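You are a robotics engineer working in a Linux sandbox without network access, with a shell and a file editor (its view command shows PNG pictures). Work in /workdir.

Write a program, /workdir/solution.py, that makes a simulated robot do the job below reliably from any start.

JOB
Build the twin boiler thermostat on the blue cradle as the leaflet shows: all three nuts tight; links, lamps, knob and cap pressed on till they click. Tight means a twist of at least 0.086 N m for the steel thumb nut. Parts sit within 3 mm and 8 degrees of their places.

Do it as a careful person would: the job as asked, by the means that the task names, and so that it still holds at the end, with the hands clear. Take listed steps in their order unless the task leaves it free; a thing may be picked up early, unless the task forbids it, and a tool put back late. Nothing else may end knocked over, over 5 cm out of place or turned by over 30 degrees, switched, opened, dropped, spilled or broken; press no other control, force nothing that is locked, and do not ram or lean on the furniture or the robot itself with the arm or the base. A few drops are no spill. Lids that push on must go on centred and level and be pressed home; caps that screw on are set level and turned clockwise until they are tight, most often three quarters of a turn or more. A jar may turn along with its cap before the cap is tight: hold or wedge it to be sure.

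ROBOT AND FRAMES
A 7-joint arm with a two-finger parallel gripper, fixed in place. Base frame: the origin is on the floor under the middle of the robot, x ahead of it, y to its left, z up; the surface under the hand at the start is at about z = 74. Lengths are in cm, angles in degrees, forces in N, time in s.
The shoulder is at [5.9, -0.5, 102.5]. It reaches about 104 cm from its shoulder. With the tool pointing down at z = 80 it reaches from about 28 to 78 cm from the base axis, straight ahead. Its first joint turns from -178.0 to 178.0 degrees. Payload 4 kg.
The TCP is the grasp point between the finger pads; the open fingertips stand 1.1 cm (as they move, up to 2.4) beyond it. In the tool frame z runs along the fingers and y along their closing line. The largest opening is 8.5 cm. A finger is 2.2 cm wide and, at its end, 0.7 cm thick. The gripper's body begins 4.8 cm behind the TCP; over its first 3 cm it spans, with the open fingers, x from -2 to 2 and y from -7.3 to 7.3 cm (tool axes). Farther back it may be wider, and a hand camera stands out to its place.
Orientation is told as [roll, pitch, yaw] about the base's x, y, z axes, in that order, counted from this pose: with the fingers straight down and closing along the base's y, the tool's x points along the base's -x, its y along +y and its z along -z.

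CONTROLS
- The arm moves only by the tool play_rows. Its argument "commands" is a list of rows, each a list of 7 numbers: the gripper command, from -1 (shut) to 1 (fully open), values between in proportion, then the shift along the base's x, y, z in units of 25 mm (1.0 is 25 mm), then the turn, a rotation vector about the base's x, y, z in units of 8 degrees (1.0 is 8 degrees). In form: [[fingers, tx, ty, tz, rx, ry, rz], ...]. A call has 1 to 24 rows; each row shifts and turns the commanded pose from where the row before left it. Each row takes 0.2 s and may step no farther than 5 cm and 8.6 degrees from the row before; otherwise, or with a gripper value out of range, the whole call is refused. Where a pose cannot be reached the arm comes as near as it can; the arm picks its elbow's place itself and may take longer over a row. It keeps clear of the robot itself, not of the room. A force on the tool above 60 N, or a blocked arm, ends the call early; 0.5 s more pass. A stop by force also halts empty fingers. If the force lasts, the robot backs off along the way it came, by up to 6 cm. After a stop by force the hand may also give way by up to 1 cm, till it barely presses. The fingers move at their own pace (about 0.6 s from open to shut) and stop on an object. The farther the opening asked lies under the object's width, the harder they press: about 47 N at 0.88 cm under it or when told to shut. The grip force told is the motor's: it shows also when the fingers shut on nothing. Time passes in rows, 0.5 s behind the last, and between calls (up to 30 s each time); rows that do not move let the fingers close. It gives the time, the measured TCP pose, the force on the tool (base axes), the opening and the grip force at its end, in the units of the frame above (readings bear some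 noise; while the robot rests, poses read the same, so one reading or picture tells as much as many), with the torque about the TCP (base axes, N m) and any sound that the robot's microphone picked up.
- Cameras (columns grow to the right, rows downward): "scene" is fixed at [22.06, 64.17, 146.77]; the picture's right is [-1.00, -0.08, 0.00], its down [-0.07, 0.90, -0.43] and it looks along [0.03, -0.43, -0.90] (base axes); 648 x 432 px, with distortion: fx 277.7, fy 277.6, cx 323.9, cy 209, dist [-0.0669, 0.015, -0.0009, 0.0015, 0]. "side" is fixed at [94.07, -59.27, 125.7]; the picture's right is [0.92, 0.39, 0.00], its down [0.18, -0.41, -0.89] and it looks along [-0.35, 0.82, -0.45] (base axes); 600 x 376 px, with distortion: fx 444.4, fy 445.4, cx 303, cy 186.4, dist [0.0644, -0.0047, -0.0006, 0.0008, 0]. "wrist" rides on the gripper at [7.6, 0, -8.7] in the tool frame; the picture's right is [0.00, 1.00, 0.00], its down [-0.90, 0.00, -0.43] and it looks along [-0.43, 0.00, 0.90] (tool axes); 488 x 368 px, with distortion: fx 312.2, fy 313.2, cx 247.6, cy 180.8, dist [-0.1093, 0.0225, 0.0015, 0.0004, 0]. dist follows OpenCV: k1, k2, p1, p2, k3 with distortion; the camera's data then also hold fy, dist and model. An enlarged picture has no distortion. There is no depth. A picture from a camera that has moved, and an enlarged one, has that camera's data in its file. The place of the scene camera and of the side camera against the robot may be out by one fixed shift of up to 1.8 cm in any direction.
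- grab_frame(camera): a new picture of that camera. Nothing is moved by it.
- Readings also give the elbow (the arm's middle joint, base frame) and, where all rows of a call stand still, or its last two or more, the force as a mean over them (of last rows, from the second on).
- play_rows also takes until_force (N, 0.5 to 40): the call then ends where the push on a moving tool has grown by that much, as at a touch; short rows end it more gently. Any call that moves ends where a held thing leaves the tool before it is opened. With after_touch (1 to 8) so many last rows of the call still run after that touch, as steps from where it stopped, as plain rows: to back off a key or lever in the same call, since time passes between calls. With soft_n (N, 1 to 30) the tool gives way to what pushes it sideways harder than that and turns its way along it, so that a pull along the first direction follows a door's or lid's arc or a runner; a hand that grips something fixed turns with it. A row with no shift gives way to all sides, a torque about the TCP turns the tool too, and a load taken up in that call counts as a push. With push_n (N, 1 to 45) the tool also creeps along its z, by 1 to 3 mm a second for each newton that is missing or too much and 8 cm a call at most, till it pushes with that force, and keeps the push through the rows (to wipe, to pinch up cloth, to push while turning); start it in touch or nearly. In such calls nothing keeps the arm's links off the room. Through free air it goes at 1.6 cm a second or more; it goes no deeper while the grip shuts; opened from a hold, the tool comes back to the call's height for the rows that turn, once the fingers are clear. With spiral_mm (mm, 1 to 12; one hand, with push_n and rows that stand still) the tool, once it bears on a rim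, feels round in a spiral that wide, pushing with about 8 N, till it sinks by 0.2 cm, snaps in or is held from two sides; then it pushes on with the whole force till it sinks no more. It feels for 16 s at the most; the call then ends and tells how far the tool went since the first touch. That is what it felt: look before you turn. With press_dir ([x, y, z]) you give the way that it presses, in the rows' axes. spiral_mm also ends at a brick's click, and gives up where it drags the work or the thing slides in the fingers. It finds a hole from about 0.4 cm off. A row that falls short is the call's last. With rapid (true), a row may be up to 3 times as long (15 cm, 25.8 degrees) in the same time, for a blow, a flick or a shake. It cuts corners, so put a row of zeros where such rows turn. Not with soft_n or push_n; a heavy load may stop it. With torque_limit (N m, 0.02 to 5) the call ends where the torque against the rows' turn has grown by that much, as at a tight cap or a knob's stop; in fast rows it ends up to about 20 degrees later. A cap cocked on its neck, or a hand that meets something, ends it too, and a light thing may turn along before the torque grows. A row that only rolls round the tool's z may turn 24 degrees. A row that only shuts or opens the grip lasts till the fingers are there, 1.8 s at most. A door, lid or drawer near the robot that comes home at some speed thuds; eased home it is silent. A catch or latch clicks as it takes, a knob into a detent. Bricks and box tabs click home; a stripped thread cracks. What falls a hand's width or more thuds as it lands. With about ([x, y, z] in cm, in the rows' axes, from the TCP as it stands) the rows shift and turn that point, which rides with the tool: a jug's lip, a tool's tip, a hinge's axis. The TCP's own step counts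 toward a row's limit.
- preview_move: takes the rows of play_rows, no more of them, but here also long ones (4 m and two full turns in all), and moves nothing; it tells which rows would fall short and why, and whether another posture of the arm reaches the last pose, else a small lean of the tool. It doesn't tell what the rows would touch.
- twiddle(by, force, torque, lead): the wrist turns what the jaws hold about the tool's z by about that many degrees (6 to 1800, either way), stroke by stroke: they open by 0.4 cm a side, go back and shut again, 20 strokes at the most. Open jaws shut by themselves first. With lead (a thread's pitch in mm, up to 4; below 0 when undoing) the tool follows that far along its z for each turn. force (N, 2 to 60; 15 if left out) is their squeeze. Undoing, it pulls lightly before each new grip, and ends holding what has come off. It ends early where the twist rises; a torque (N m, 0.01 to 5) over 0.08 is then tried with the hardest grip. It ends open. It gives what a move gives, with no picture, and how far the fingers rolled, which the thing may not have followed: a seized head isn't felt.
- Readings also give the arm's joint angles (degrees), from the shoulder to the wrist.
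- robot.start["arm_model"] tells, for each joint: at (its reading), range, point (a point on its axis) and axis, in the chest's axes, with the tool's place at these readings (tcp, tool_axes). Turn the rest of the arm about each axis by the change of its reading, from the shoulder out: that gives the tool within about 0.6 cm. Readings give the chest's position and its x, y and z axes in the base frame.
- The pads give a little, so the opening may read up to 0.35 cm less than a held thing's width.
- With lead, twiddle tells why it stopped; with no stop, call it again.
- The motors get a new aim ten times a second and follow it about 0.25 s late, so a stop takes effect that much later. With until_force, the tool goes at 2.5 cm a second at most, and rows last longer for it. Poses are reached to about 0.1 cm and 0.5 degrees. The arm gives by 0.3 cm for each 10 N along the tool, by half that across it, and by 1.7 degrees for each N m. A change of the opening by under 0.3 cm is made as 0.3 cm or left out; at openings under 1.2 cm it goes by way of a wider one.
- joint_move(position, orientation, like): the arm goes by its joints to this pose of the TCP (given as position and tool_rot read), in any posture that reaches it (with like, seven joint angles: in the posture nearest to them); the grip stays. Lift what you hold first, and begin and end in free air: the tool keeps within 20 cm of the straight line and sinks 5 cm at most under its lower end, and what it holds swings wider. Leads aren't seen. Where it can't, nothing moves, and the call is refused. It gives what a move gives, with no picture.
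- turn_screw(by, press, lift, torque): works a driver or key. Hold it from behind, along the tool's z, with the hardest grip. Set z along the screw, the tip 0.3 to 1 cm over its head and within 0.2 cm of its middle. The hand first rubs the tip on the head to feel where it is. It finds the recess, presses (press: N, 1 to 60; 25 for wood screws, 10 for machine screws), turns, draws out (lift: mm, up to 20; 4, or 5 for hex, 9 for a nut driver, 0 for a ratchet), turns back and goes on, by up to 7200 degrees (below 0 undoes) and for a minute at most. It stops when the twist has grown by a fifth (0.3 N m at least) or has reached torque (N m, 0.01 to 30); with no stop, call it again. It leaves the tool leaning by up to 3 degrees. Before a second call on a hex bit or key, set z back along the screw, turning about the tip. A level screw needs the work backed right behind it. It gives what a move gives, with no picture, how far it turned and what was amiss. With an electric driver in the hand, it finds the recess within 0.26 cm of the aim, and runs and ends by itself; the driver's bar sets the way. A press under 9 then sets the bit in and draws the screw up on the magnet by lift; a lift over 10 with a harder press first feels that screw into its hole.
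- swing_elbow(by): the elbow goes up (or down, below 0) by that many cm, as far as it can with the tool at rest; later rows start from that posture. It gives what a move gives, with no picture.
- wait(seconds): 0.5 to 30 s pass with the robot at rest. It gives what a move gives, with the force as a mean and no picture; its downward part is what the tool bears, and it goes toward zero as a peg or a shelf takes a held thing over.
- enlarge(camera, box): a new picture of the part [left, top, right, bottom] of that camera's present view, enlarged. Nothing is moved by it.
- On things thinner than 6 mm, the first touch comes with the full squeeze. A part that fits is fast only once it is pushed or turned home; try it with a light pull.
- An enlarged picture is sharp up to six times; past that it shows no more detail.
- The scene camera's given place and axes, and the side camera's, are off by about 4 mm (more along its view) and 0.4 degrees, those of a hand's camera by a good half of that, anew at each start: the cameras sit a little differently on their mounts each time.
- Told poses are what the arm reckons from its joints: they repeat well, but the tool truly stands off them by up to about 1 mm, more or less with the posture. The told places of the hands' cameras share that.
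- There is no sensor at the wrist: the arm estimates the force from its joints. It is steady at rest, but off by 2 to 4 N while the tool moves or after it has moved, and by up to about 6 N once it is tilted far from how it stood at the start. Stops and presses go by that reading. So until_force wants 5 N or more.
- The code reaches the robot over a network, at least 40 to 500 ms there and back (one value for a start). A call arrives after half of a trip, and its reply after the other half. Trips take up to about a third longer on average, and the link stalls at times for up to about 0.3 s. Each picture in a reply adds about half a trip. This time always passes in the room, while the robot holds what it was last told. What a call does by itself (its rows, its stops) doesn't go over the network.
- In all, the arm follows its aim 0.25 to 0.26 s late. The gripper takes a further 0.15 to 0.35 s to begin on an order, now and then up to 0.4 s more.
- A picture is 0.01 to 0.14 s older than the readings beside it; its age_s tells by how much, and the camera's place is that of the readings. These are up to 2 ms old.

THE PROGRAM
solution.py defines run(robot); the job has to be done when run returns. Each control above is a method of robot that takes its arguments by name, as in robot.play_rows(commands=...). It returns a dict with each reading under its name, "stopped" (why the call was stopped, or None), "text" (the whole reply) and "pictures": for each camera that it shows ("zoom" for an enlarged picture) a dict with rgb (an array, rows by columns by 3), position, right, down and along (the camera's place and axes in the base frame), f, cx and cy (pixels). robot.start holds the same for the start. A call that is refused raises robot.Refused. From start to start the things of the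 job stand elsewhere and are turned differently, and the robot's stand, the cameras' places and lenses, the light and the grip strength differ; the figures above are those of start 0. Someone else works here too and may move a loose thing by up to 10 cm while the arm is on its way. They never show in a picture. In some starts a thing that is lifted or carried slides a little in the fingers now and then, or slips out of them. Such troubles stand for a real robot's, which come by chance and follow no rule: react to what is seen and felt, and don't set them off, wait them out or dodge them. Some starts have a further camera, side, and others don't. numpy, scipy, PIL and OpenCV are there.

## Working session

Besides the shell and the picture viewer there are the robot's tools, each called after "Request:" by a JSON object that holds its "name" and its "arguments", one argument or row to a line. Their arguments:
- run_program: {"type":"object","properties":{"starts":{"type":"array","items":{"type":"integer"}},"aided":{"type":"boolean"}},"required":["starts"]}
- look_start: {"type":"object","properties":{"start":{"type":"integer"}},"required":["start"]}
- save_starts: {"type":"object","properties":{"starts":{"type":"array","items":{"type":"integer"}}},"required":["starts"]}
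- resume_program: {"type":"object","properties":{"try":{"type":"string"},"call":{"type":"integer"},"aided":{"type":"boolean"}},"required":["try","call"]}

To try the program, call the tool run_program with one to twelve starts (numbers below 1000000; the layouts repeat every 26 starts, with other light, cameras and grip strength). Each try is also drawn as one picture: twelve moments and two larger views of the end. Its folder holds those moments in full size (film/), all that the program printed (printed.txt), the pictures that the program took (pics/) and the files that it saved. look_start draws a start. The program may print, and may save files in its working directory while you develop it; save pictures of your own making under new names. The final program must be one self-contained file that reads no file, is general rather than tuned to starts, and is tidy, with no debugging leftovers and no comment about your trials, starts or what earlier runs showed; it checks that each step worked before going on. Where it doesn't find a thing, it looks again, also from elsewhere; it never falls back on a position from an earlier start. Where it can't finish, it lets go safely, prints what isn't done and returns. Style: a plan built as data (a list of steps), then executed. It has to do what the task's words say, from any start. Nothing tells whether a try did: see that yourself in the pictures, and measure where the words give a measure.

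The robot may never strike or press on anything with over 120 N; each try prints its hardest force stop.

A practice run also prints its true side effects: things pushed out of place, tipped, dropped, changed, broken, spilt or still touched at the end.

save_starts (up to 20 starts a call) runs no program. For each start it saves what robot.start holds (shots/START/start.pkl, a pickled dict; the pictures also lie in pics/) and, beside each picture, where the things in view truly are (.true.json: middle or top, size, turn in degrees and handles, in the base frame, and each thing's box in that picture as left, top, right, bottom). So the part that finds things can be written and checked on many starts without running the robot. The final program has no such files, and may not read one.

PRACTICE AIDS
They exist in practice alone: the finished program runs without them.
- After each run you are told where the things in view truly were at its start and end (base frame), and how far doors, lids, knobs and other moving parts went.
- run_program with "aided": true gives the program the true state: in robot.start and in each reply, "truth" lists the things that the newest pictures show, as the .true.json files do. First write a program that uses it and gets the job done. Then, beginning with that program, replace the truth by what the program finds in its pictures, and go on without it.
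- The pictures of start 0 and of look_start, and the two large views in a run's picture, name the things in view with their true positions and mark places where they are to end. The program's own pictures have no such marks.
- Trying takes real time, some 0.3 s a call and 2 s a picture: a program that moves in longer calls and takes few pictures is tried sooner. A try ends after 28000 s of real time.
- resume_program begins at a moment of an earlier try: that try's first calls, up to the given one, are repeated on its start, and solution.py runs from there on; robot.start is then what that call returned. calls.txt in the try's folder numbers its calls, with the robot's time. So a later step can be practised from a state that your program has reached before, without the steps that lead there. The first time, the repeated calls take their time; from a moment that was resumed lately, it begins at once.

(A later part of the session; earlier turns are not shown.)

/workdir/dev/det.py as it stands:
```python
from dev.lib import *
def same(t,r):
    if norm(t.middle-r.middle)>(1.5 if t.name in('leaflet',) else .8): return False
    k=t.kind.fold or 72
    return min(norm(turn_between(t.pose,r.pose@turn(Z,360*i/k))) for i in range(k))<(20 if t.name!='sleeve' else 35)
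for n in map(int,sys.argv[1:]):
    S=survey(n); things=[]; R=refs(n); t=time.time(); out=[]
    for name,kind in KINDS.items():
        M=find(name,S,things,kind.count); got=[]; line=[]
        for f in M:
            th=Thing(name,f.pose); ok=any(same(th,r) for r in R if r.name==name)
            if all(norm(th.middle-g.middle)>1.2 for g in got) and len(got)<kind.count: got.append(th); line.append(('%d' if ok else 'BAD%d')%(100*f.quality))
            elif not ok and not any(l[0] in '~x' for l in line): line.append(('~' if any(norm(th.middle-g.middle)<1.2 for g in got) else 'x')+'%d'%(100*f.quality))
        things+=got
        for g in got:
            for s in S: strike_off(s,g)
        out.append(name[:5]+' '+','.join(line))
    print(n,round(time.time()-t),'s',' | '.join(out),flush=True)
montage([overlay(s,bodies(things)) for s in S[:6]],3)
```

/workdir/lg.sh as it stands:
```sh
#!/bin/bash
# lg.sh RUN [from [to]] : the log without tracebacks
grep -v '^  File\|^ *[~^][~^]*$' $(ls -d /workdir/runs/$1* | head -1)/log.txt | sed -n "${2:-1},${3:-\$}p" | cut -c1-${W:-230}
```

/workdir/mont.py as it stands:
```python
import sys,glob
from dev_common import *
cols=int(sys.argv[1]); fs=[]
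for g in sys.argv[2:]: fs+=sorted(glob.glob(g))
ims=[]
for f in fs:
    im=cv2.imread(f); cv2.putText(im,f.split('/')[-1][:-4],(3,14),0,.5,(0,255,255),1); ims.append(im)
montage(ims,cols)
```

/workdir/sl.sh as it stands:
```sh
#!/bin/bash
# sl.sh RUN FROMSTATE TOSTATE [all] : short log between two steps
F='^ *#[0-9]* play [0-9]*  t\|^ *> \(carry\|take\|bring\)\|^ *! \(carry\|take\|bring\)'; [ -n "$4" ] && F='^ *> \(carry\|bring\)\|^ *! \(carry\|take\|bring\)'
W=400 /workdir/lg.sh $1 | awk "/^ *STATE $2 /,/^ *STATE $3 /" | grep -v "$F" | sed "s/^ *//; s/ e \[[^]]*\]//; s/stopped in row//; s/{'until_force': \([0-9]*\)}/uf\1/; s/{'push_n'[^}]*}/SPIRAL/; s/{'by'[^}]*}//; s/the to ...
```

```bash
cd /workdir && ./sl.sh 026_start16 8 9 | head -70; echo ------; ./sl.sh 026_start16 15 16 | head -90
```

```text
STATE 8 call 178
> do right link (364s)
f050 link q0.01 s0.09 v1.00 [ 0.22 0.29 -0.01 -0.01 0.02 -0.6 ]
> examine link (372s)
find link (True,) []
! examine the link is not where it was
! do the link is not where it was
> do right link (377s)
> look_round (377s)
find link (True,) [0.78, 0.76, 0.69] [78.13 6.69 75.11] [-0.02 0.01 -1. ]
stock: dropped [] missing []
> examine link (383s)
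find link (True,) [0.91, 0.91, 0.9] [78.29 6.7 74.62] [ 0.04 -0.01 1. ]
f051 link q0.86 s0.90 v0.96 [ 0.09 -0.32 0.24 0.23 0.57 -0.25]
f052 link q0.85 s0.90 v1.00 [-0.06 0.07 0. 0. 0. 0.12]
#194 play 5 uf9 t353 [77.84, 6.84, 77.37] F [1.3, -0.6, 1.0] w 3.63 0.1 j3 -23 
f053 plate q0.84 s0.80 v0.49 [ 0.01 -0.06 -0. -0.02 0.01 0.01]
f054 terminal q0.78 s0.88 v0.77 [-0.01 0.02 -0. -0.02 0.01 -0.23]
f055 link q0.88 s0.92 v0.97 [ 0.01 -0.02 0. 0.04 0.44 -0.09]
f056 link q0.88 s0.93 v0.97 [-0. -0.02 0.01 -0.06 3.2 -0.16]
> put right link (412s)
#203 play 12 uf7 t366 [64.29, 26.28, 86.17] F [1.9, 1.1, 2.1] w 2.6 35.9 j3 -25 12: TOUCH
= lower 0.05
#204 play 3 uf10 t367 [64.28, 26.29, 86.14] F [1.2, 1.5, 9.2] w 2.6 35.8 j3 -25 
= put -0.59
> press link (443s)
STATE 9 call 215
------
STATE 15 call 403
> do right nut (1148s)
f098 nut q0.65 s0.67 v1.00 [ 0.05 -0.04 -0.01 -0.09 0.47 3.79]
f099 nut q0.64 s0.67 v1.00 [ 0.01 -0. -0. -0. 0. 2.1 ]
#407 play 6 uf9 t920 [70.52, -1.84, 76.99] F [0.5, 0.6, 1.3] w 2.56 0.0 j3 6 
f100 hood q0.83 s0.85 v0.58 [-0.02 0.05 0.01 0.02 -0.01 -0.31]
f101 nut q0.65 s0.73 v1.00 [-0.01 -0.01 -0.01 -0.01 -0.59 -0.19]
f102 nut q0.65 s0.74 v1.00 [ 0. -0.01 -0.03 -0.06 -1.04 -0.76]
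> put right nut (1169s)
#415 play 12 uf7 t933 [63.23, 27.14, 89.91] F [1.7, 1.1, -4.2] w 1.6 34.2 j3 8 8: TOUCH
= lower 0.4
= put 0.4
> screw nut (1184s)
f103 nut q0.71 s0.61 v1.00 [ 0.1 -0.01 0.12 0.42 0.62 -0.37]
#442 twid 0 t1046 [63.22, 27.2, 89.55] F [1.3, 1.3, -0.2] w 2.48 0.0 j3 -12 fingers rolled: 40.0 strokes: 1
#447 twid 0 t1066 [63.33, 27.29, 89.54] F [1.0, 1.2, 0.0] w 2.48 0.1 j3 -14 fingers rolled: 40.0 strokes: 1
#452 twid 0 t1091 [63.25, 27.22, 89.53] F [2.9, 1.6, -0.1] w 2.48 0.2 j3 -23 fingers rolled: 2.0 strokes: 2 stopped: the twist at the wrist rose to the torque asked for
f104 nut q0.71 s0.61 v1.00 [-0. -0.07 0.1 -0.43 -0.49 0.28]
f105 nut q0.68 s0.55 v1.00 [-0.01 -0.07 0.09 -0.03 0.28 -0.33]
f106 nut q0.68 s0.55 v1.00 [-0.01 -0.07 0.09 -0.03 0.28 -0.33]
f107 nut q0.71 s0.57 v1.00 [ 0.01 -0.04 -0.05 -0.29 -0.05 1.83]
f108 nut q0.71 s0.58 v1.00 [-0.01 -0. -0. -0. -0. 1.03]
! inspect the nut does not sit in its place
! screw the nut does not sit in its place
! do the nut does not sit in its place
> do right nut (1417s)
> screw nut (1418s)
f109 nut q0.71 s0.57 v1.00 [ 0.01 -0.07 -0.26 -0.08 -0.23 -0.07]
#464 twid 0 t1122 [63.25, 27.22, 89.55] F [0.5, 1.1, -1.4] w 2.39 0.1 j3 16 fingers rolled: 1.0 strokes: 2 stopped: the twist at the wrist rose to the torque asked for
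f110 nut q0.76 s0.66 v1.00 [ 0.06 -0. -0.32 -0.21 -0.01 -0.56]
STATE 16 call 466
```

```bash
cd /workdir && ls runs/026_start16 | grep -v '^f[0-9]' | head -40; ls runs/026_start16/film
```

```text
calls.txt
film
film.png
log.txt
pics
printed.txt
solution.py
state_1.pkl
state_10.pkl
state_11.pkl
state_12.pkl
state_13.pkl
state_14.pkl
state_15.pkl
state_16.pkl
state_17.pkl
state_18.pkl
state_19.pkl
state_2.pkl
state_3.pkl
state_4.pkl
state_5.pkl
state_6.pkl
state_7.pkl
state_8.pkl
state_9.pkl
stock188.pkl
00_0s.png
01_62s.png
02_101s.png
03_156s.png
04_218s.png
05_305s.png
06_384s.png
07_528s.png
08_759s.png
09_951s.png
10_1123s.png
11_1264s.png
```

```bash
cd /workdir && python3 mont.py 3 'runs/026_start16/f10[4-9].jpg' && cp v.png v2.png
```

```text
(no output)
```

View /workdir/v2.png

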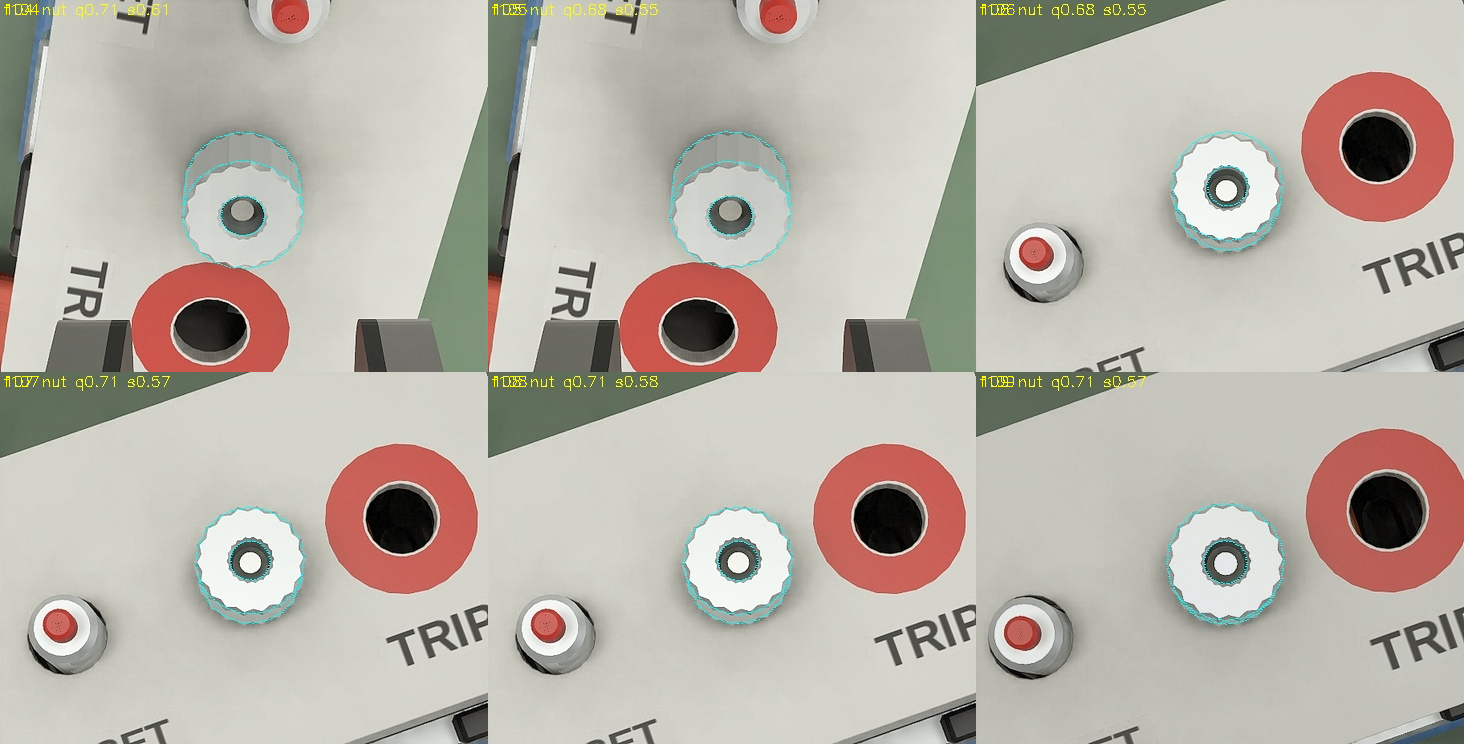

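View /workdir/runs/026_start16/film.png

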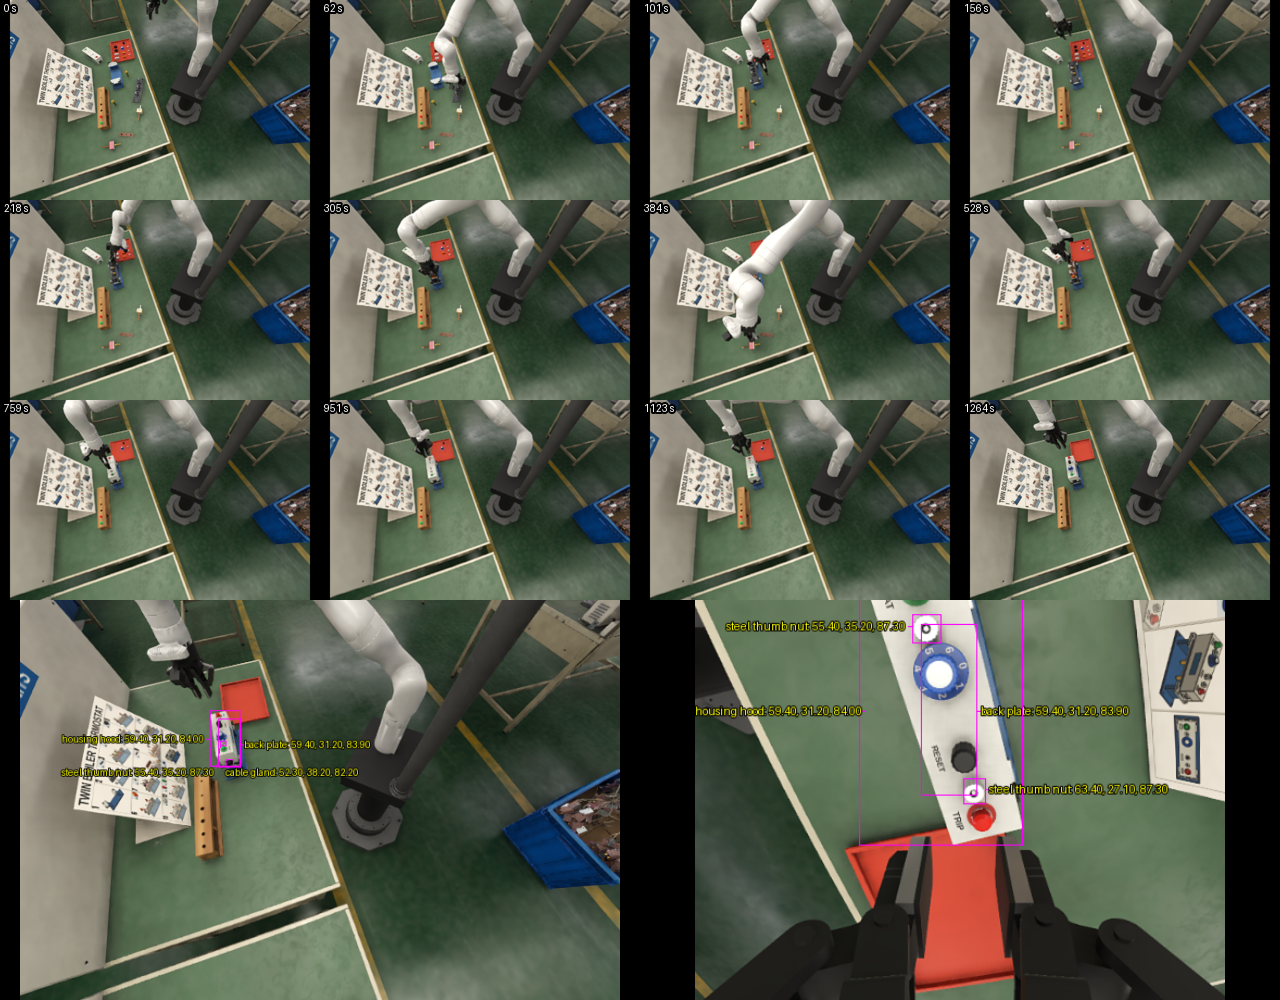

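```bash
cd /workdir; tail -5 solution.py; grep -n '^DEV' solution.py
```

```text
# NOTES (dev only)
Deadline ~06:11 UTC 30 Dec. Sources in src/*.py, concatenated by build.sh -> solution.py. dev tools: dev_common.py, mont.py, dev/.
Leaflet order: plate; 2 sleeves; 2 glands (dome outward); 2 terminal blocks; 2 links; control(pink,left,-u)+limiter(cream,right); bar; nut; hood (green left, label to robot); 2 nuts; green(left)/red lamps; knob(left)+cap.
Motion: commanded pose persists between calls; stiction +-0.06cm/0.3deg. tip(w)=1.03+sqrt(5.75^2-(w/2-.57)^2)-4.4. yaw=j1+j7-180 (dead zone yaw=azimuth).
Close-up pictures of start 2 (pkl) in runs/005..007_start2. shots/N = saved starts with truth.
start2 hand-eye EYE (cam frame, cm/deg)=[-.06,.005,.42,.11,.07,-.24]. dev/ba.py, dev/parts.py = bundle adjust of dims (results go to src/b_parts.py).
enlarge reply has NO arm readings. run_program output costs ~1.4k tokens per start: ALWAYS try one start before a batch.
    try: _run(Spy(robot))
    except Stop: pass
    except Exception: log(traceback.format_exc()); print(traceback.format_exc()[-400:])
    if 'extra' in globals(): extra(STATE['b'])
    print('real %.0f s, calls %d' % (time.time() - T0, STATE['calls']))
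2143:DEV = dict(keep=1)
```

```bash
cd /workdir && cat det.py all.sh; ls dev; ls dev/*/ | head -50
```

```text
"""Survey regression: det.py N.. (old surveys) or RUN..; stores the layout in dev/lay/N.pkl"""
from dev.sv import *
os.makedirs('dev/lay',exist_ok=True)
def same(t,r):
    if norm(t.middle-r.middle)>(1.5 if t.name in('leaflet',) else .9): return False
    k=t.kind.fold or 72
    return min(norm(turn_between(t.pose,r.pose@turn(Z,360*i/k))) for i in range(k))<(20 if t.name!='sleeve' else 35)
_find=find
for a in sys.argv[1:]:
    n=int(a.split('start')[-1])%26; t=time.time()
    if 'start' in a: b,S=first(a)
    else: b,_=builder('022_start2'); S=survey(n,('wide','tile'))
    R=refs(n) if n in SURVEYS else [Thing(*x) for x in pickle.load(open(f'dev/lay/{n}.pkl','rb'))] if os.path.exists(f'dev/lay/{n}.pkl') else None
    out=[]
    def find(name,*x,**k):
        M=_find(name,*x,**k); ok=lambda f:R is None or any(same(Thing(name,f.pose),r) for r in R if r.name==name)
        out.append(name[:4]+(':NONE' if not M else (' %d' if ok(M[0]) else ' BAD%d')%(100*M[0].quality)+''.join('x%d'%(100*f.quality) for f in [f for f in M[1:] if not ok(f) and f.quality>.8*M[0].quality][:1]))); return M
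    b.things=[find_bench([s for s in S if s.f<350])]; b.take_stock(S,True); B=b.things[0].pose
    print(a,round(time.time()-t),'s bench',B[:2,3],round(heading(B[:3,0])),' '.join(o for o in out if 'B' in o or 'x' in o[4:] or 'N' in o or int(o[-2:])<55),flush=True)
    if not os.path.exists(f'dev/lay/{n}.pkl'): pickle.dump([(t.name,t.pose) for t in b.things],open(f'dev/lay/{n}.pkl','wb'))
#!/bin/bash
# all.sh N.. : dry runs, two at a time
cd /workdir; echo "$@" | tr ' ' '\n' | OMP_NUM_THREADS=1 xargs -P2 -I{} python3 -m dev.sim {} 2>&1 | cut -c1-${W:-700}
ba.py
col_t.py
det.py
dims.py
draw.py
ed.py
eyes.pkl
flip_t.py
lay
lib.py
off.py
old_builder.py
parts.py
ref.pkl
ref.py
ref0.pkl
sim.py
stock_t.py
sv.py
tail.py
tmp.py
tmp2.py
x1.py
x2.py
x3.py
x4.py
x5.py
x6.py
x7.py
x_drag.py
xlib.py
0.pkl
1.pkl
12.pkl
13.pkl
14.pkl
17.pkl
2.pkl
21.pkl
22.pkl
23.pkl
3.pkl
5.pkl
6.pkl
8.pkl
9.pkl
```

Request:
{"name": "run_program", "arguments": {
  "starts": [20,24,25,0,12,3,8,14]
}}

```text
start 20: the program ran to its end; ended at 1234 s after 588 calls; force stops 0; side effects: none; picture: runs/027_start20/film.png
truly, at the start (base frame, cm): back plate middle [27.5, 52.5, 77.7], turned -22.0 degrees; brass immersion sleeve middle [37.9, 39.3, 77.0], turned 4.0 degrees; brass immersion sleeve middle [40.0, 44.8, 77.0], turned -150.0 degrees; control thermostat middle [51.0, 42.1, 76.5], turned 33.0 degrees; safety limiter middle [36.8, 28.8, 76.1], turned -41.0 degrees; clamp bar middle [41.2, 33.3, 74.4], turned 136.0 degrees; terminal block middle [60.6, 20.9, 75.7], turned -39.0 degrees; cable gland middle [68.9, 14.1, 75.4], turned -39.0 degrees; terminal block middle [64.5, 17.7, 75.7], turned -39.0 degrees; cable gland middle [73.2, 10.6, 75.4], turned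 -39.0 degrees; housing hood middle [86.1, 24.8, 76.8], turned 11.0 degrees; link plug middle [56.5, 15.9, 75.1], turned -39.0 degrees; link plug middle [60.4, 12.7, 75.1], turned -39.0 degrees; steel thumb nut middle [54.7, 11.3, 74.9], turned -39.0 degrees; steel thumb nut middle [58.9, 7.8, 74.9], turned -39.0 degrees; steel thumb nut middle [63.2, 4.3, 74.9], turned -39.0 degrees
truly, at the end (base frame, cm): back plate middle [52.3, 38.2, 83.9], turned -45.0 degrees; brass immersion sleeve middle [54.3, 36.2, 79.0], turned 75.0 degrees; brass immersion sleeve middle [50.4, 40.4, 79.0], turned -167.0 degrees; control thermostat middle [50.3, 40.4, 82.6], turned -45.0 degrees; safety limiter middle [54.3, 36.2, 82.5], turned 135.0 degrees; clamp bar middle [52.3, 38.3, 85.1], turned 135.0 degrees; terminal block middle [47.0, 43.6, 82.5], turned -45.0 degrees; cable gland middle [45.3, 45.3, 82.2], turned 135.0 degrees; terminal block middle [57.6, 33.0, 82.5], turned 135.0 degrees; cable gland middle [59.3, 31.3, 82.2], turned -45.0 degrees; housing hood middle [52.3, 38.3, 84.0], turned -45.0 degrees; link plug middle [47.0, 43.6, 83.8], turned -45.0 degrees; link plug middle [57.6, 33.0, 83.8], turned -45.0 degrees; steel thumb nut middle [52.3, 38.2, 86.0], turned -81.0 degrees; steel thumb nut middle [48.3, 42.3, 87.3], turned 131.0 degrees; steel thumb nut middle [56.4, 34.2, 87.3], turned -54.0 degrees
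right terminal block: the fingers did not close on the terminal as they should
right terminal block: the terminal is not where it was
right nut: the nut does not sit in its place
real 1764 s, calls 588

start 24: the program ran to its end; ended at 544 s after 275 calls; force stops 0; side effects: none; picture: runs/027_start24/film.png
truly, at the start (base frame, cm): back plate middle [29.7, 51.3, 77.7], turned 143.0 degrees; brass immersion sleeve middle [15.0, 70.4, 77.0], turned -70.0 degrees; brass immersion sleeve middle [17.4, 53.8, 77.0], turned 42.0 degrees; control thermostat middle [49.3, 49.0, 76.5], turned 59.0 degrees; safety limiter middle [56.3, 53.5, 75.7], turned 96.0 degrees; clamp bar middle [39.2, 38.2, 74.4], turned -152.0 degrees; terminal block middle [60.6, 30.8, 75.7], turned -48.0 degrees; cable gland middle [67.7, 22.8, 75.4], turned -48.0 degrees; terminal block middle [63.9, 27.1, 75.7], turned -48.0 degrees; cable gland middle [71.4, 18.7, 75.4], turned -48.0 degrees; housing hood middle [72.5, 45.3, 76.8], turned 142.0 degrees; link plug middle [55.8, 26.5, 75.1], turned -48.0 degrees; link plug middle [59.1, 22.8, 75.1], turned -48.0 degrees; steel thumb nut middle [53.3, 22.2, 74.9], turned -48.0 degrees; steel thumb nut middle [56.9, 18.1, 74.9], turned -48.0 degrees; steel thumb nut middle [60.6, 14.0, 74.9], turned -48.0 degrees
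truly, at the end (base frame, cm): back plate middle [52.4, 45.2, 83.9], turned 135.0 degrees; brass immersion sleeve middle [54.5, 43.3, 79.0], turned -165.0 degrees; brass immersion sleeve middle [50.3, 47.3, 79.0], turned 75.0 degrees; control thermostat middle [26.0, 60.0, 75.7], turned 0.0 degrees; safety limiter middle [56.3, 53.5, 75.7], turned 96.0 degrees; clamp bar middle [39.2, 38.2, 74.4], turned -152.0 degrees; terminal block middle [47.1, 50.6, 82.5], turned -45.0 degrees; cable gland middle [45.4, 52.2, 82.2], turned 135.0 degrees; terminal block middle [57.7, 40.0, 82.5], turned -45.0 degrees; cable gland middle [59.4, 38.3, 82.2], turned -45.0 degrees; housing hood middle [72.5, 45.3, 76.8], turned 142.0 degrees; link plug middle [47.1, 50.6, 83.8], turned -45.0 degrees; link plug middle [57.7, 40.0, 83.8], turned -45.0 degrees; steel thumb nut middle [53.3, 22.2, 74.9], turned -48.0 degrees; steel thumb nut middle [56.9, 18.1, 74.9], turned -48.0 degrees; steel thumb nut middle [60.6, 14.0, 74.9], turned -48.0 degrees
control thermostat: the arm did not arrive (stopped in row 17: the arm was blocked (arm near the robot's body); the commanded pose is now the measured one)
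control thermostat: the arm did not arrive (out of reach)
control thermostat: the arm did not arrive (out of reach)
control thermostat: the arm did not arrive (out of reach)
control thermostat: the arm did not arrive (out of reach)
control thermostat: the arm did not arrive (out of reach)
control thermostat: the arm did not arrive (out of reach)
control thermostat: the arm did not arrive (out of reach)
Not done: control thermostat, safety limiter, clamp bar, middle nut, hood, left nut, right nut, green lamp, red lamp, knob, reset cap
real 700 s, calls 267

start 25: the program ran to its end; ended at 1446 s after 612 calls; force stops 0; side effects: none; picture: runs/027_start25/film.png
truly, at the start (base frame, cm): back plate middle [29.3, 46.9, 77.7], turned 135.0 degrees; brass immersion sleeve middle [46.2, 47.6, 77.0], turned -70.0 degrees; brass immersion sleeve middle [40.6, 49.1, 77.0], turned -33.0 degrees; control thermostat middle [54.9, 35.2, 75.7], turned 6.0 degrees; safety limiter middle [47.0, 36.3, 76.1], turned 74.0 degrees; clamp bar middle [41.4, 29.3, 74.4], turned 145.0 degrees; terminal block middle [70.5, 25.2, 75.7], turned -42.0 degrees; cable gland middle [78.4, 18.0, 75.4], turned -42.0 degrees; terminal block middle [74.2, 21.8, 75.7], turned -42.0 degrees; cable gland middle [82.5, 14.4, 75.4], turned -42.0 degrees; housing hood middle [93.7, 30.3, 76.8], turned -141.0 degrees; link plug middle [66.1, 20.3, 75.1], turned -42.0 degrees; link plug middle [69.8, 17.0, 75.1], turned -42.0 degrees; steel thumb nut middle [64.1, 15.9, 74.9], turned -42.0 degrees; steel thumb nut middle [68.2, 12.2, 74.9], turned -42.0 degrees; steel thumb nut middle [72.3, 8.5, 74.9], turned -42.0 degrees
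truly, at the end (base frame, cm): back plate middle [59.3, 38.2, 83.9], turned 135.0 degrees; brass immersion sleeve middle [57.3, 40.3, 79.0], turned 14.0 degrees; brass immersion sleeve middle [61.4, 36.2, 79.0], turned 15.0 degrees; control thermostat middle [57.3, 40.3, 82.6], turned -46.0 degrees; safety limiter middle [61.4, 36.2, 82.5], turned -45.0 degrees; clamp bar middle [59.3, 38.3, 85.1], turned 134.0 degrees; terminal block middle [54.0, 43.5, 82.5], turned 135.0 degrees; cable gland middle [52.3, 45.2, 82.2], turned 135.0 degrees; terminal block middle [64.6, 32.9, 82.5], turned -45.0 degrees; cable gland middle [66.3, 31.2, 82.2], turned -45.0 degrees; housing hood middle [59.4, 38.2, 84.0], turned -45.0 degrees; link plug middle [54.0, 43.5, 83.8], turned -45.0 degrees; link plug middle [64.6, 32.9, 83.8], turned -45.0 degrees; steel thumb nut middle [59.3, 38.2, 86.0], turned -82.0 degrees; steel thumb nut middle [55.3, 42.2, 87.3], turned 133.0 degrees; steel thumb nut middle [63.4, 34.1, 87.3], turned -119.0 degrees
back plate: the plate slipped out of the fingers
right gland: the gland slipped out of the fingers
real 2006 s, calls 612

start 0: the program ran to its end; ended at 1582 s after 729 calls; force stops 0; side effects: none; picture: runs/027_start0/film.png
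truly, at the start (base frame, cm): back plate middle [29.0, 36.9, 77.7], turned 128.0 degrees; brass immersion sleeve middle [59.4, 25.0, 77.8], turned -51.0 degrees; brass immersion sleeve middle [33.6, 43.7, 77.0], turned -80.0 degrees; control thermostat middle [47.4, 21.1, 75.7], turned -171.0 degrees; safety limiter middle [67.5, 4.8, 76.1], turned 144.0 degrees; clamp bar middle [49.1, 62.2, 74.4], turned 39.0 degrees; terminal block middle [71.3, 8.1, 75.7], turned -44.0 degrees; cable gland middle [79.0, 0.7, 75.4], turned -44.0 degrees; terminal block middle [74.9, 4.6, 75.7], turned -44.0 degrees; cable gland middle [83.0, -3.1, 75.4], turned -44.0 degrees; housing hood middle [96.3, 16.9, 76.8], turned -55.0 degrees; link plug middle [67.3, 2.8, 75.1], turned -36.0 degrees; link plug middle [70.4, -0.1, 75.1], turned -44.0 degrees; steel thumb nut middle [64.6, -1.0, 74.9], turned -44.0 degrees; steel thumb nut middle [68.6, -4.8, 74.9], turned -44.0 degrees; steel thumb nut middle [72.6, -8.6, 74.9], turned -44.0 degrees
truly, at the end (base frame, cm): back plate middle [59.3, 24.0, 83.9], turned 135.0 degrees; brass immersion sleeve middle [57.3, 26.1, 79.0], turned 11.0 degrees; brass immersion sleeve middle [61.4, 22.1, 79.0], turned -46.0 degrees; control thermostat middle [57.3, 26.1, 82.6], turned 135.0 degrees; safety limiter middle [61.5, 22.1, 82.5], turned 135.0 degrees; clamp bar middle [59.3, 24.1, 85.1], turned -43.0 degrees; terminal block middle [54.0, 29.4, 82.5], turned -45.0 degrees; cable gland middle [52.3, 31.1, 82.2], turned 135.0 degrees; terminal block middle [64.6, 18.8, 82.5], turned 135.0 degrees; cable gland middle [66.3, 17.1, 82.2], turned -45.0 degrees; housing hood middle [59.3, 24.1, 84.0], turned -45.0 degrees; link plug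 middle [54.0, 29.4, 83.8], turned 137.0 degrees; link plug middle [64.6, 18.8, 83.8], turned 134.0 degrees; steel thumb nut middle [59.3, 24.0, 86.0], turned -86.0 degrees; steel thumb nut middle [55.3, 28.1, 87.3], turned -115.0 degrees; steel thumb nut middle [63.4, 20.0, 87.3], turned -54.0 degrees
right gland: the gland does not sit in its place
right gland: the fingers did not close on the gland as they should
real 2336 s, calls 729

start 12: the program ran to its end; ended at 1464 s after 620 calls; force stops 0; side effects: none; picture: runs/027_start12/film.png
truly, at the start (base frame, cm): back plate middle [20.4, 56.6, 77.7], turned -47.0 degrees; brass immersion sleeve middle [59.1, 50.6, 77.0], turned -20.0 degrees; brass immersion sleeve middle [49.2, 44.9, 77.0], turned 143.0 degrees; control thermostat middle [38.2, 30.2, 75.7], turned 6.0 degrees; safety limiter middle [64.1, 40.0, 76.1], turned 68.0 degrees; clamp bar middle [37.1, 44.5, 74.4], turned 70.0 degrees; terminal block middle [69.8, 13.7, 75.7], turned -47.0 degrees; cable gland middle [77.1, 5.9, 75.4], turned -47.0 degrees; terminal block middle [73.2, 10.0, 75.7], turned -47.0 degrees; cable gland middle [80.8, 1.8, 75.4], turned -47.0 degrees; housing hood middle [97.3, 27.1, 76.8], turned -57.0 degrees; link plug middle [65.0, 9.3, 75.1], turned -47.0 degrees; link plug middle [68.4, 5.6, 75.1], turned -47.0 degrees; steel thumb nut middle [62.6, 5.0, 74.9], turned -47.0 degrees; steel thumb nut middle [66.3, 1.0, 74.9], turned -47.0 degrees; steel thumb nut middle [70.1, -3.1, 74.9], turned -47.0 degrees
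truly, at the end (base frame, cm): back plate middle [59.4, 31.2, 83.9], turned -45.0 degrees; brass immersion sleeve middle [61.5, 29.2, 79.0], turned -106.0 degrees; brass immersion sleeve middle [57.3, 33.3, 79.0], turned -171.0 degrees; control thermostat middle [57.4, 33.3, 82.6], turned -45.0 degrees; safety limiter middle [61.5, 29.2, 82.5], turned 135.0 degrees; clamp bar middle [59.4, 31.2, 85.1], turned 135.0 degrees; terminal block middle [54.1, 36.5, 82.5], turned 135.0 degrees; cable gland middle [52.4, 38.2, 82.2], turned 135.0 degrees; terminal block middle [64.7, 25.9, 82.5], turned -45.0 degrees; cable gland middle [66.4, 24.2, 82.2], turned -45.0 degrees; housing hood middle [59.4, 31.2, 84.0], turned -45.0 degrees; link plug middle [54.1, 36.5, 83.8], turned -45.0 degrees; link plug middle [64.7, 25.9, 83.8], turned -45.0 degrees; steel thumb nut middle [59.4, 31.2, 86.0], turned -143.0 degrees; steel thumb nut middle [55.4, 35.2, 87.3], turned -114.0 degrees; steel thumb nut middle [63.4, 27.1, 87.3], turned -58.0 degrees
back plate: the plate slipped out of the fingers
right nut: the fingers did not close on the nut as they should
right nut: the nut is not where it was
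real 2004 s, calls 620

start 3: the program ran to its end; ended at 1399 s after 584 calls; force stops 0; side effects: none; picture: runs/027_start3/film.png
truly, at the start (base frame, cm): back plate middle [12.0, 56.0, 77.7], turned -52.0 degrees; brass immersion sleeve middle [45.1, 36.8, 77.8], turned -58.0 degrees; brass immersion sleeve middle [34.4, 36.8, 77.0], turned -177.0 degrees; control thermostat middle [57.2, 47.4, 76.1], turned 46.0 degrees; safety limiter middle [52.6, 48.3, 75.7], turned 143.0 degrees; clamp bar middle [45.9, 52.2, 74.4], turned 82.0 degrees; terminal block middle [54.4, 23.9, 75.7], turned -50.0 degrees; cable gland middle [61.3, 15.6, 75.4], turned -50.0 degrees; terminal block middle [57.6, 20.0, 75.7], turned -50.0 degrees; cable gland middle [64.8, 11.4, 75.4], turned -50.0 degrees; housing hood middle [81.9, 26.7, 76.8], turned 27.0 degrees; link plug middle [49.4, 19.7, 75.1], turned -50.0 degrees; link plug middle [52.6, 15.9, 75.1], turned -50.0 degrees; steel thumb nut middle [46.8, 15.6, 74.9], turned -50.0 degrees; steel thumb nut middle [50.3, 11.3, 74.9], turned -50.0 degrees; steel thumb nut middle [53.8, 7.1, 74.9], turned -50.0 degrees
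truly, at the end (base frame, cm): back plate middle [45.2, 38.2, 83.9], turned -45.0 degrees; brass immersion sleeve middle [47.2, 36.2, 79.0], turned 74.0 degrees; brass immersion sleeve middle [43.2, 40.3, 79.0], turned -105.0 degrees; control thermostat middle [43.2, 40.3, 82.6], turned 135.0 degrees; safety limiter middle [47.3, 36.2, 82.5], turned -45.0 degrees; clamp bar middle [45.2, 38.2, 85.1], turned 135.0 degrees; terminal block middle [39.9, 43.6, 82.5], turned 135.0 degrees; cable gland middle [38.2, 45.3, 82.2], turned 135.0 degrees; terminal block middle [50.5, 32.9, 82.5], turned -45.0 degrees; cable gland middle [52.2, 31.2, 82.2], turned -45.0 degrees; housing hood middle [45.2, 38.3, 84.0], turned -45.0 degrees; link plug middle [39.9, 43.6, 83.8], turned -45.0 degrees; link plug middle [50.5, 32.9, 83.8], turned -45.0 degrees; steel thumb nut middle [45.2, 38.2, 86.0], turned 53.0 degrees; steel thumb nut middle [41.2, 42.2, 87.3], turned -79.0 degrees; steel thumb nut middle [49.2, 34.2, 87.3], turned 133.0 degrees
real 1982 s, calls 584

start 8: the program ran to its end; ended at 3581 s after 1146 calls; force stops 0; side effects: none; picture: runs/027_start8/film.png
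truly, at the start (base frame, cm): back plate middle [30.5, 49.0, 77.7], turned 158.0 degrees; brass immersion sleeve middle [56.2, 55.0, 77.0], turned 39.0 degrees; brass immersion sleeve middle [48.7, 72.8, 77.0], turned -30.0 degrees; control thermostat middle [42.8, 55.3, 80.7], turned 179.0 degrees; safety limiter middle [52.6, 33.0, 76.1], turned -123.0 degrees; clamp bar middle [18.8, 64.2, 74.4], turned -74.0 degrees; terminal block middle [69.6, 29.5, 75.7], turned -59.0 degrees; cable gland middle [75.2, 20.3, 75.4], turned -59.0 degrees; terminal block middle [72.2, 25.2, 75.7], turned -59.0 degrees; cable gland middle [78.0, 15.6, 75.4], turned -59.0 degrees; housing hood middle [75.9, 39.2, 76.8], turned 139.0 degrees; link plug middle [64.1, 26.1, 75.1], turned -59.0 degrees; link plug middle [66.7, 21.8, 75.1], turned -59.0 degrees; steel thumb nut middle [60.8, 22.4, 74.9], turned -59.0 degrees; steel thumb nut middle [63.7, 17.7, 74.9], turned -59.0 degrees; steel thumb nut middle [66.5, 13.0, 74.9], turned -59.0 degrees
truly, at the end (base frame, cm): back plate middle [52.3, 45.2, 83.9], turned 135.0 degrees; brass immersion sleeve middle [50.3, 47.3, 79.0], turned -43.0 degrees; brass immersion sleeve middle [54.3, 43.1, 79.0], turned -105.0 degrees; control thermostat middle [50.3, 47.3, 82.6], turned 135.0 degrees; safety limiter middle [54.3, 43.1, 82.5], turned 135.0 degrees; clamp bar middle [52.3, 45.2, 85.1], turned -45.0 degrees; terminal block middle [47.0, 50.5, 82.5], turned 135.0 degrees; cable gland middle [45.3, 52.2, 82.2], turned 135.0 degrees; terminal block middle [57.6, 39.9, 82.5], turned -45.0 degrees; cable gland middle [59.3, 38.2, 82.2], turned -45.0 degrees; housing hood middle [52.3, 45.1, 84.0], turned -45.0 degrees;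 link plug middle [47.0, 50.5, 83.8], turned -45.0 degrees; link plug middle [57.6, 39.9, 83.8], turned -46.0 degrees; steel thumb nut middle [52.3, 45.2, 86.0], turned 57.0 degrees; steel thumb nut middle [48.3, 49.2, 87.3], turned 145.0 degrees; steel thumb nut middle [56.3, 41.2, 87.3], turned -167.0 degrees
right nut: the nut slipped out of the fingers
right nut: the nut does not get tight
right nut: the nut does not get tight
right nut: the nut does not get tight
right nut: the nut does not get tight
right nut: the nut does not get tight
right nut: the nut does not get tight
right nut: the nut does not get tight
Not done: right nut, green lamp, red lamp, knob, reset cap
real 4243 s, calls 1146

start 14: the program ran to its end; ended at 1875 s after 772 calls; force stops 0; side effects: none; picture: runs/027_start14/film.png
truly, at the start (base frame, cm): back plate middle [37.5, 34.7, 77.7], turned 127.0 degrees; brass immersion sleeve middle [37.9, 52.4, 74.7], turned 61.0 degrees; brass immersion sleeve middle [41.4, 71.1, 77.0], turned 111.0 degrees; control thermostat middle [54.6, 33.2, 76.5], turned 121.0 degrees; safety limiter middle [26.9, 46.0, 75.7], turned 97.0 degrees; clamp bar middle [48.6, 23.7, 74.4], turned -101.0 degrees; terminal block middle [67.4, 21.7, 75.7], turned -58.0 degrees; cable gland middle [73.0, 12.6, 75.4], turned -58.0 degrees; terminal block middle [70.0, 17.5, 75.7], turned -58.0 degrees; cable gland middle [75.9, 7.9, 75.4], turned -58.0 degrees; housing hood middle [79.2, 25.0, 76.8], turned -44.0 degrees; link plug middle [61.8, 18.3, 75.1], turned -58.0 degrees; link plug middle [64.5, 14.1, 75.1], turned -58.0 degrees; steel thumb nut middle [58.6, 14.6, 74.9], turned -58.0 degrees; steel thumb nut middle [61.5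, 9.9, 74.9], turned -58.0 degrees; steel thumb nut middle [64.4, 5.2, 74.9], turned -58.0 degrees
truly, at the end (base frame, cm): back plate middle [55.9, 34.7, 83.9], turned 135.0 degrees; brass immersion sleeve middle [53.8, 36.7, 79.0], turned -165.0 degrees; brass immersion sleeve middle [57.9, 32.6, 79.0], turned -165.0 degrees; control thermostat middle [53.8, 36.8, 82.6], turned -44.0 degrees; safety limiter middle [57.9, 32.7, 82.5], turned 135.0 degrees; clamp bar middle [55.8, 34.7, 85.1], turned -44.0 degrees; terminal block middle [50.5, 40.0, 82.5], turned 135.0 degrees; cable gland middle [48.9, 41.7, 82.2], turned 135.0 degrees; terminal block middle [61.2, 29.4, 82.5], turned -45.0 degrees; cable gland middle [62.9, 27.7, 82.2], turned -45.0 degrees; housing hood middle [55.8, 34.7, 84.0], turned -45.0 degrees; link plug middle [50.5, 40.0, 83.8], turned -45.0 degrees; link plug middle [61.2, 29.4, 83.8], turned -45.0 degrees; steel thumb nut middle [55.9, 34.7, 86.0], turned -81.0 degrees; steel thumb nut middle [51.8, 38.7, 87.3], turned -55.0 degrees; steel thumb nut middle [59.9, 30.6, 87.3], turned -54.0 degrees
right nut: the nut does not sit in its place
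reset cap: the cap does not sit in its place
reset cap: the cap could not be turned the right way
reset cap: the cap stops 1.0 cm above its place
reset cap: the cap stops 1.1 cm above its place
reset cap: the cap stops 1.0 cm above its place
reset cap: the cap stops 1.0 cm above its place
reset cap: the cap stops 1.0 cm above its place
reset cap: the cap stops 1.0 cm above its place
Not done: reset cap
real 2618 s, calls 772
```

```bash
cd /workdir; W=260 ./lg.sh 027_start24 | awk '/STATE 9 /,0' | head -90; grep -n -A3 "near the robot" runs/027_start24/calls.txt | head
```

```text
STATE 9 call 222
> do control thermostat (593s)
> carry control (594s)
> take control (594s)
#223 play 24  t431 [70.83, 33.23, 89.51] e [ 14.86 -15.9   -9.2 ] F [0.6, -1.7, -1.5] w 1.65 0.1 j3 -144 
#224 play 24  t436 [85.79, 17.47, 83.24] e [-0.1  -0.14 -2.93] F [1.3, -2.7, 1.8] w 1.65 0.0 j3 -140 
#225 play 1  t438 [85.73, 17.35, 80.35] e [-0.04 -0.02 -0.04] F [3.6, -1.1, 1.3] w 1.65 0.1 j3 -140 
f070 control q0.25 s0.21 v0.72 [ 0.84  0.33  0.18 -0.16 -0.77 -0.98]
> examine control (604s)
#227 play 20  t444 [83.25, 24.49, 91.58] e [-0.07  0.    0.06] F [0.7, -2.0, -0.9] w 1.65 0.1 j3 -114 
#228 play 2  t446 [83.24, 24.48, 91.56] e [-0.03  0.01  0.06] F [0.7, -1.8, -1.0] w 8.53 0.0 j3 -114 
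find control (True,) [0.74, 0.74, 0.63] [89.81 26.09 75.59] [-1.   -0.05 -0.  ]
#230 play 7  t450 [83.1, 24.02, 86.79] e [-0.04 -0.02 -0.02] F [0.3, -0.3, 1.2] w 8.53 0.1 j3 -120 
f071 control q0.74 s0.59 v0.99 [ 0.01 -0.02  0.18  2.13 -2.02  0.16]
f072 control q0.74 s0.59 v0.99 [ 0.01 -0.02  0.18  2.13 -2.02  0.16]
#232 play 24  t457 [86.63, 17.37, 83.33] e [-0.11 -0.02 -3.21] F [0.9, -0.8, 1.9] w 1.59 0.1 j3 -136 
#233 play 1  t458 [86.65, 17.34, 80.35] e [-0.13  0.01 -0.23] F [2.1, -0.8, 2.9] w 1.59 0.1 j3 -139 
f073 control q0.66 s0.65 v0.78 [ 0.17  0.37 -0.02 -1.9  -1.11 -0.3 ]
f074 control q0.59 s0.52 v0.79 [ 0.03  0.08  0.   -0.   -0.    0.06]
#235 play 1  t460 [87.38, 19.67, 78.4] e [ 0.12 -0.03  0.32] F [3.3, -1.2, -1.4] w 1.59 0.1 j3 -138 
#236 play 5 {'until_force': 9} t462 [88.32, 21.22, 77.01] e [0.04 0.03 0.  ] F [0.3, -3.2, 0.6] w 1.59 0.1 j3 -137 
#237 play 2  t463 [88.35, 21.21, 77.05] e [ 0.01  0.04 -0.04] F [1.1, -2.8, 0.9] w 0.55 56.3 j3 -137 
#238 play 4  t465 [88.37, 21.24, 78.51] e [-0.01  0.01  0.  ] F [1.6, -1.1, -1.2] w 0.55 56.5 j3 -137 
> bring (624s)
#239 play 24  t471 [61.33, 40.73, 98.32] e [-12.16   7.23  -3.65] F [0.8, -1.5, -0.5] w 0.55 56.1 j3 -108 
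#240 play 11  t474 [49.19, 48.0, 94.73] e [-0.02 -0.04 -0.06] F [0.9, -1.0, -1.5] w 0.55 56.5 j3 -95 
f075 plate q0.72 s0.73 v0.38 [ 0.1   0.02  0.    0.01 -0.01  0.45]
f076 control q0.56 s0.48 v0.22 [ 0.01 -0.04 -0.06  0.37 -0.66 -0.16]
f077 control q0.67 s0.58 v0.22 [ 0.05 -0.04 -0.1   0.76 -3.26  0.24]
#243 play 24  t484 [29.05, 58.4, 101.97] e [ -8.41   1.99 -23.15] F [1.2, -0.2, 1.4] w 0.55 56.2 j3 -121 
#244 play 16  t488 [20.71, 60.42, 78.91] e [-0.07 -0.03 -0.09] F [1.7, -2.6, -0.6] w 0.55 56.0 j3 -164 
f078 control q0.29 s0.47 v0.21 [-0.04 -0.02 -0.06  0.21 -0.74  0.14]
f079 control q0.37 s0.61 v0.21 [ 0.11 -0.03 -0.34 -0.39  0.47 -0.34]
#246 play 1  t490 [20.92, 60.4, 78.25] e [0.02 0.02 0.03] F [1.1, 1.3, 0.4] w 0.55 55.9 j3 -164 
#247 play 2  t491 [20.86, 60.38, 77.46] e [ 0.08  0.04 -0.03] F [0.2, -0.6, 0.4] w 0.55 56.4 j3 -163 
#248 play 7 {'until_force': 7} t493 [20.88, 60.48, 77.18] e [ 0.03 -0.08 -0.72] F [1.8, 0.0, 0.5] w 0.55 56.4 j3 -163 stopped in row 7: TOUCH
= lower 0.17
#249 play 2  t495 [20.95, 60.4, 77.19] e [-0.07  0.08 -0.01] F [-0.2, -2.7, 0.5] w 1.28 0.1 j3 -163 
#250 play 4  t496 [17.66, 61.2, 80.76] e [-0.06  0.12  0.02] F [0.5, -0.3, 1.6] w 1.28 0.0 j3 -168 
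> take control (662s)
#251 play 24  t501 [19.1, 60.14, 86.23] e [ 0.72 -0.14 -7.45] F [0.7, -0.2, 1.4] w 5.28 0.0 j3 -171 stops so far: 1 stopped in row 17: the arm was blocked (arm near the robot's body); the commanded pose is now the measured one
#252 play 5  t503 [19.08, 60.1, 101.85] e [0.02 0.04 0.15] F [0.2, 0.4, 2.4] w 5.28 0.1 j3 -167 stops so far: 1
! take the arm did not arrive (stopped in row 17: the arm was blocked (arm near the robot's body); the commanded pose is now the measured one)
! carry the arm did not arrive (stopped in row 17: the arm was blocked (arm near the robot's body); the commanded pose is now the measured one)
! do the arm did not arrive (stopped in row 17: the arm was blocked (arm near the robot's body); the commanded pose is now the measured one)
> do control thermostat (667s)
> carry control (668s)
> take control (668s)
#253 play 23  t509 [20.08, 59.82, 88.79] e [ -0.26   0.18 -10.01] F [1.4, -0.5, 2.4] w 5.28 0.1 j3 -175 out of reach, approached as far as the arm can: row 14 (row 14: the arm would meet the robot's body; short by 0.5 cm and 2.0 degrees) stops so far: 1
#254 play 4  t510 [20.14, 59.78, 102.12] e [-0.06  0.04 -0.12] F [0.6, -1.2, -0.5] w 5.28 0.1 j3 -172 stops so far: 1
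! take the arm did not arrive (out of reach)
! carry the arm did not arrive (out of reach)
! do the arm did not arrive (out of reach)
> do control thermostat (672s)
> carry control (673s)
> take control (673s)
#255 play 12  t515 [20.22, 59.96, 90.91] e [ -0.4    0.04 -12.13] F [3.2, -0.3, 0.8] w 5.28 0.0 j3 -175 out of reach, approached as far as the arm can: row 7 (row 7: the arm would meet the robot's body; short by 2.4 cm and 4.0 degrees) stops so far: 1
#256 play 4  t516 [20.27, 59.96, 102.13] e [-0.05  0.   -0.13] F [1.4, 0.6, 0.2] w 5.28 0.1 j3 -174 stops so far: 1
! take the arm did not arrive (out of reach)
! carry the arm did not arrive (out of reach)
! do the arm did not arrive (out of reach)
> do control thermostat (677s)
> carry control (678s)
> take control (678s)
#257 play 10  t519 [20.18, 60.05, 91.5] e [ -0.36  -0.05 -12.72] F [1.5, -0.2, 1.2] w 5.28 0.0 j3 -175 out of reach, approached as far as the arm can: row 5 (row 5: the arm would meet the robot's body; short by 0.8 cm and 1.0 degrees) stops so far: 1
#258 play 4  t521 [20.14, 60.04, 102.14] e [ 0.04  0.01 -0.14] F [2.0, -0.5, 1.0] w 5.28 0.1 j3 -173 stops so far: 1
! take the arm did not arrive (out of reach)
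! carry the arm did not arrive (out of reach)
! do the arm did not arrive (out of reach)
> do control thermostat (681s)
> carry control (682s)
> take control (682s)
#259 play 10  t524 [20.16, 60.24, 91.69] e [ -0.34  -0.24 -12.91] F [1.2, -0.1, 0.8] w 5.28 0.1 j3 -175 out of reach, approached as far as the arm can: row 5 (row 5: the arm would meet the robot's body; short by 1.0 cm and 0.0 degrees) stops so far: 1
#260 play 3  t526 [20.22, 60.19, 102.02] e [-0.06  0.05 -0.02] F [0.3, -0.2, 1.2] w 5.28 0.0 j3 -174 stops so far: 1
! take the arm did not arrive (out of reach)
! carry the arm did not arrive (out of reach)
! do the arm did not arrive (out of reach)
> do control thermostat (687s)
> carry control (687s)
> take control (687s)
#261 play 10  t531 [20.17, 60.35, 91.9] e [ -0.35  -0.35 -13.12] F [1.9, -0.6, 1.2] w 5.28 0.1 j3 -175 out of reach, approached as far as the arm can: row 5 (row 5: the arm would meet the robot's body; short by 1.2 cm and 0.0 degrees) stops so far: 1
#262 play 3  t532 [20.1, 60.24, 102.1] e [ 0.07  0.11 -0.1 ] F [2.8, 0.0, 1.2] w 5.28 0.0 j3 -173 stops so far: 1
! take the arm did not arrive (out of reach)
! carry the arm did not arrive (out of reach)
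! do the arm did not arrive (out of reach)
> do control thermostat (691s)
> carry control (692s)
> take control (692s)
#263 play 10  t535 [20.14, 60.37, 91.73] e [ -0.32  -0.37 -12.95] F [0.4, 0.2, 0.9] w 5.28 0.1 j3 -175 out of reach, approached as far as the arm can: row 5 (row 5: the arm would meet the robot's body; short by 1.1 cm and 0.0 degrees) stops so far: 1
#264 play 3  t537 [20.13, 60.36, 101.98] e [0.01 0.01 0.02] F [3.5, 0.7, 0.0] w 5.28 0.1 j3 -173 stops so far: 1
```

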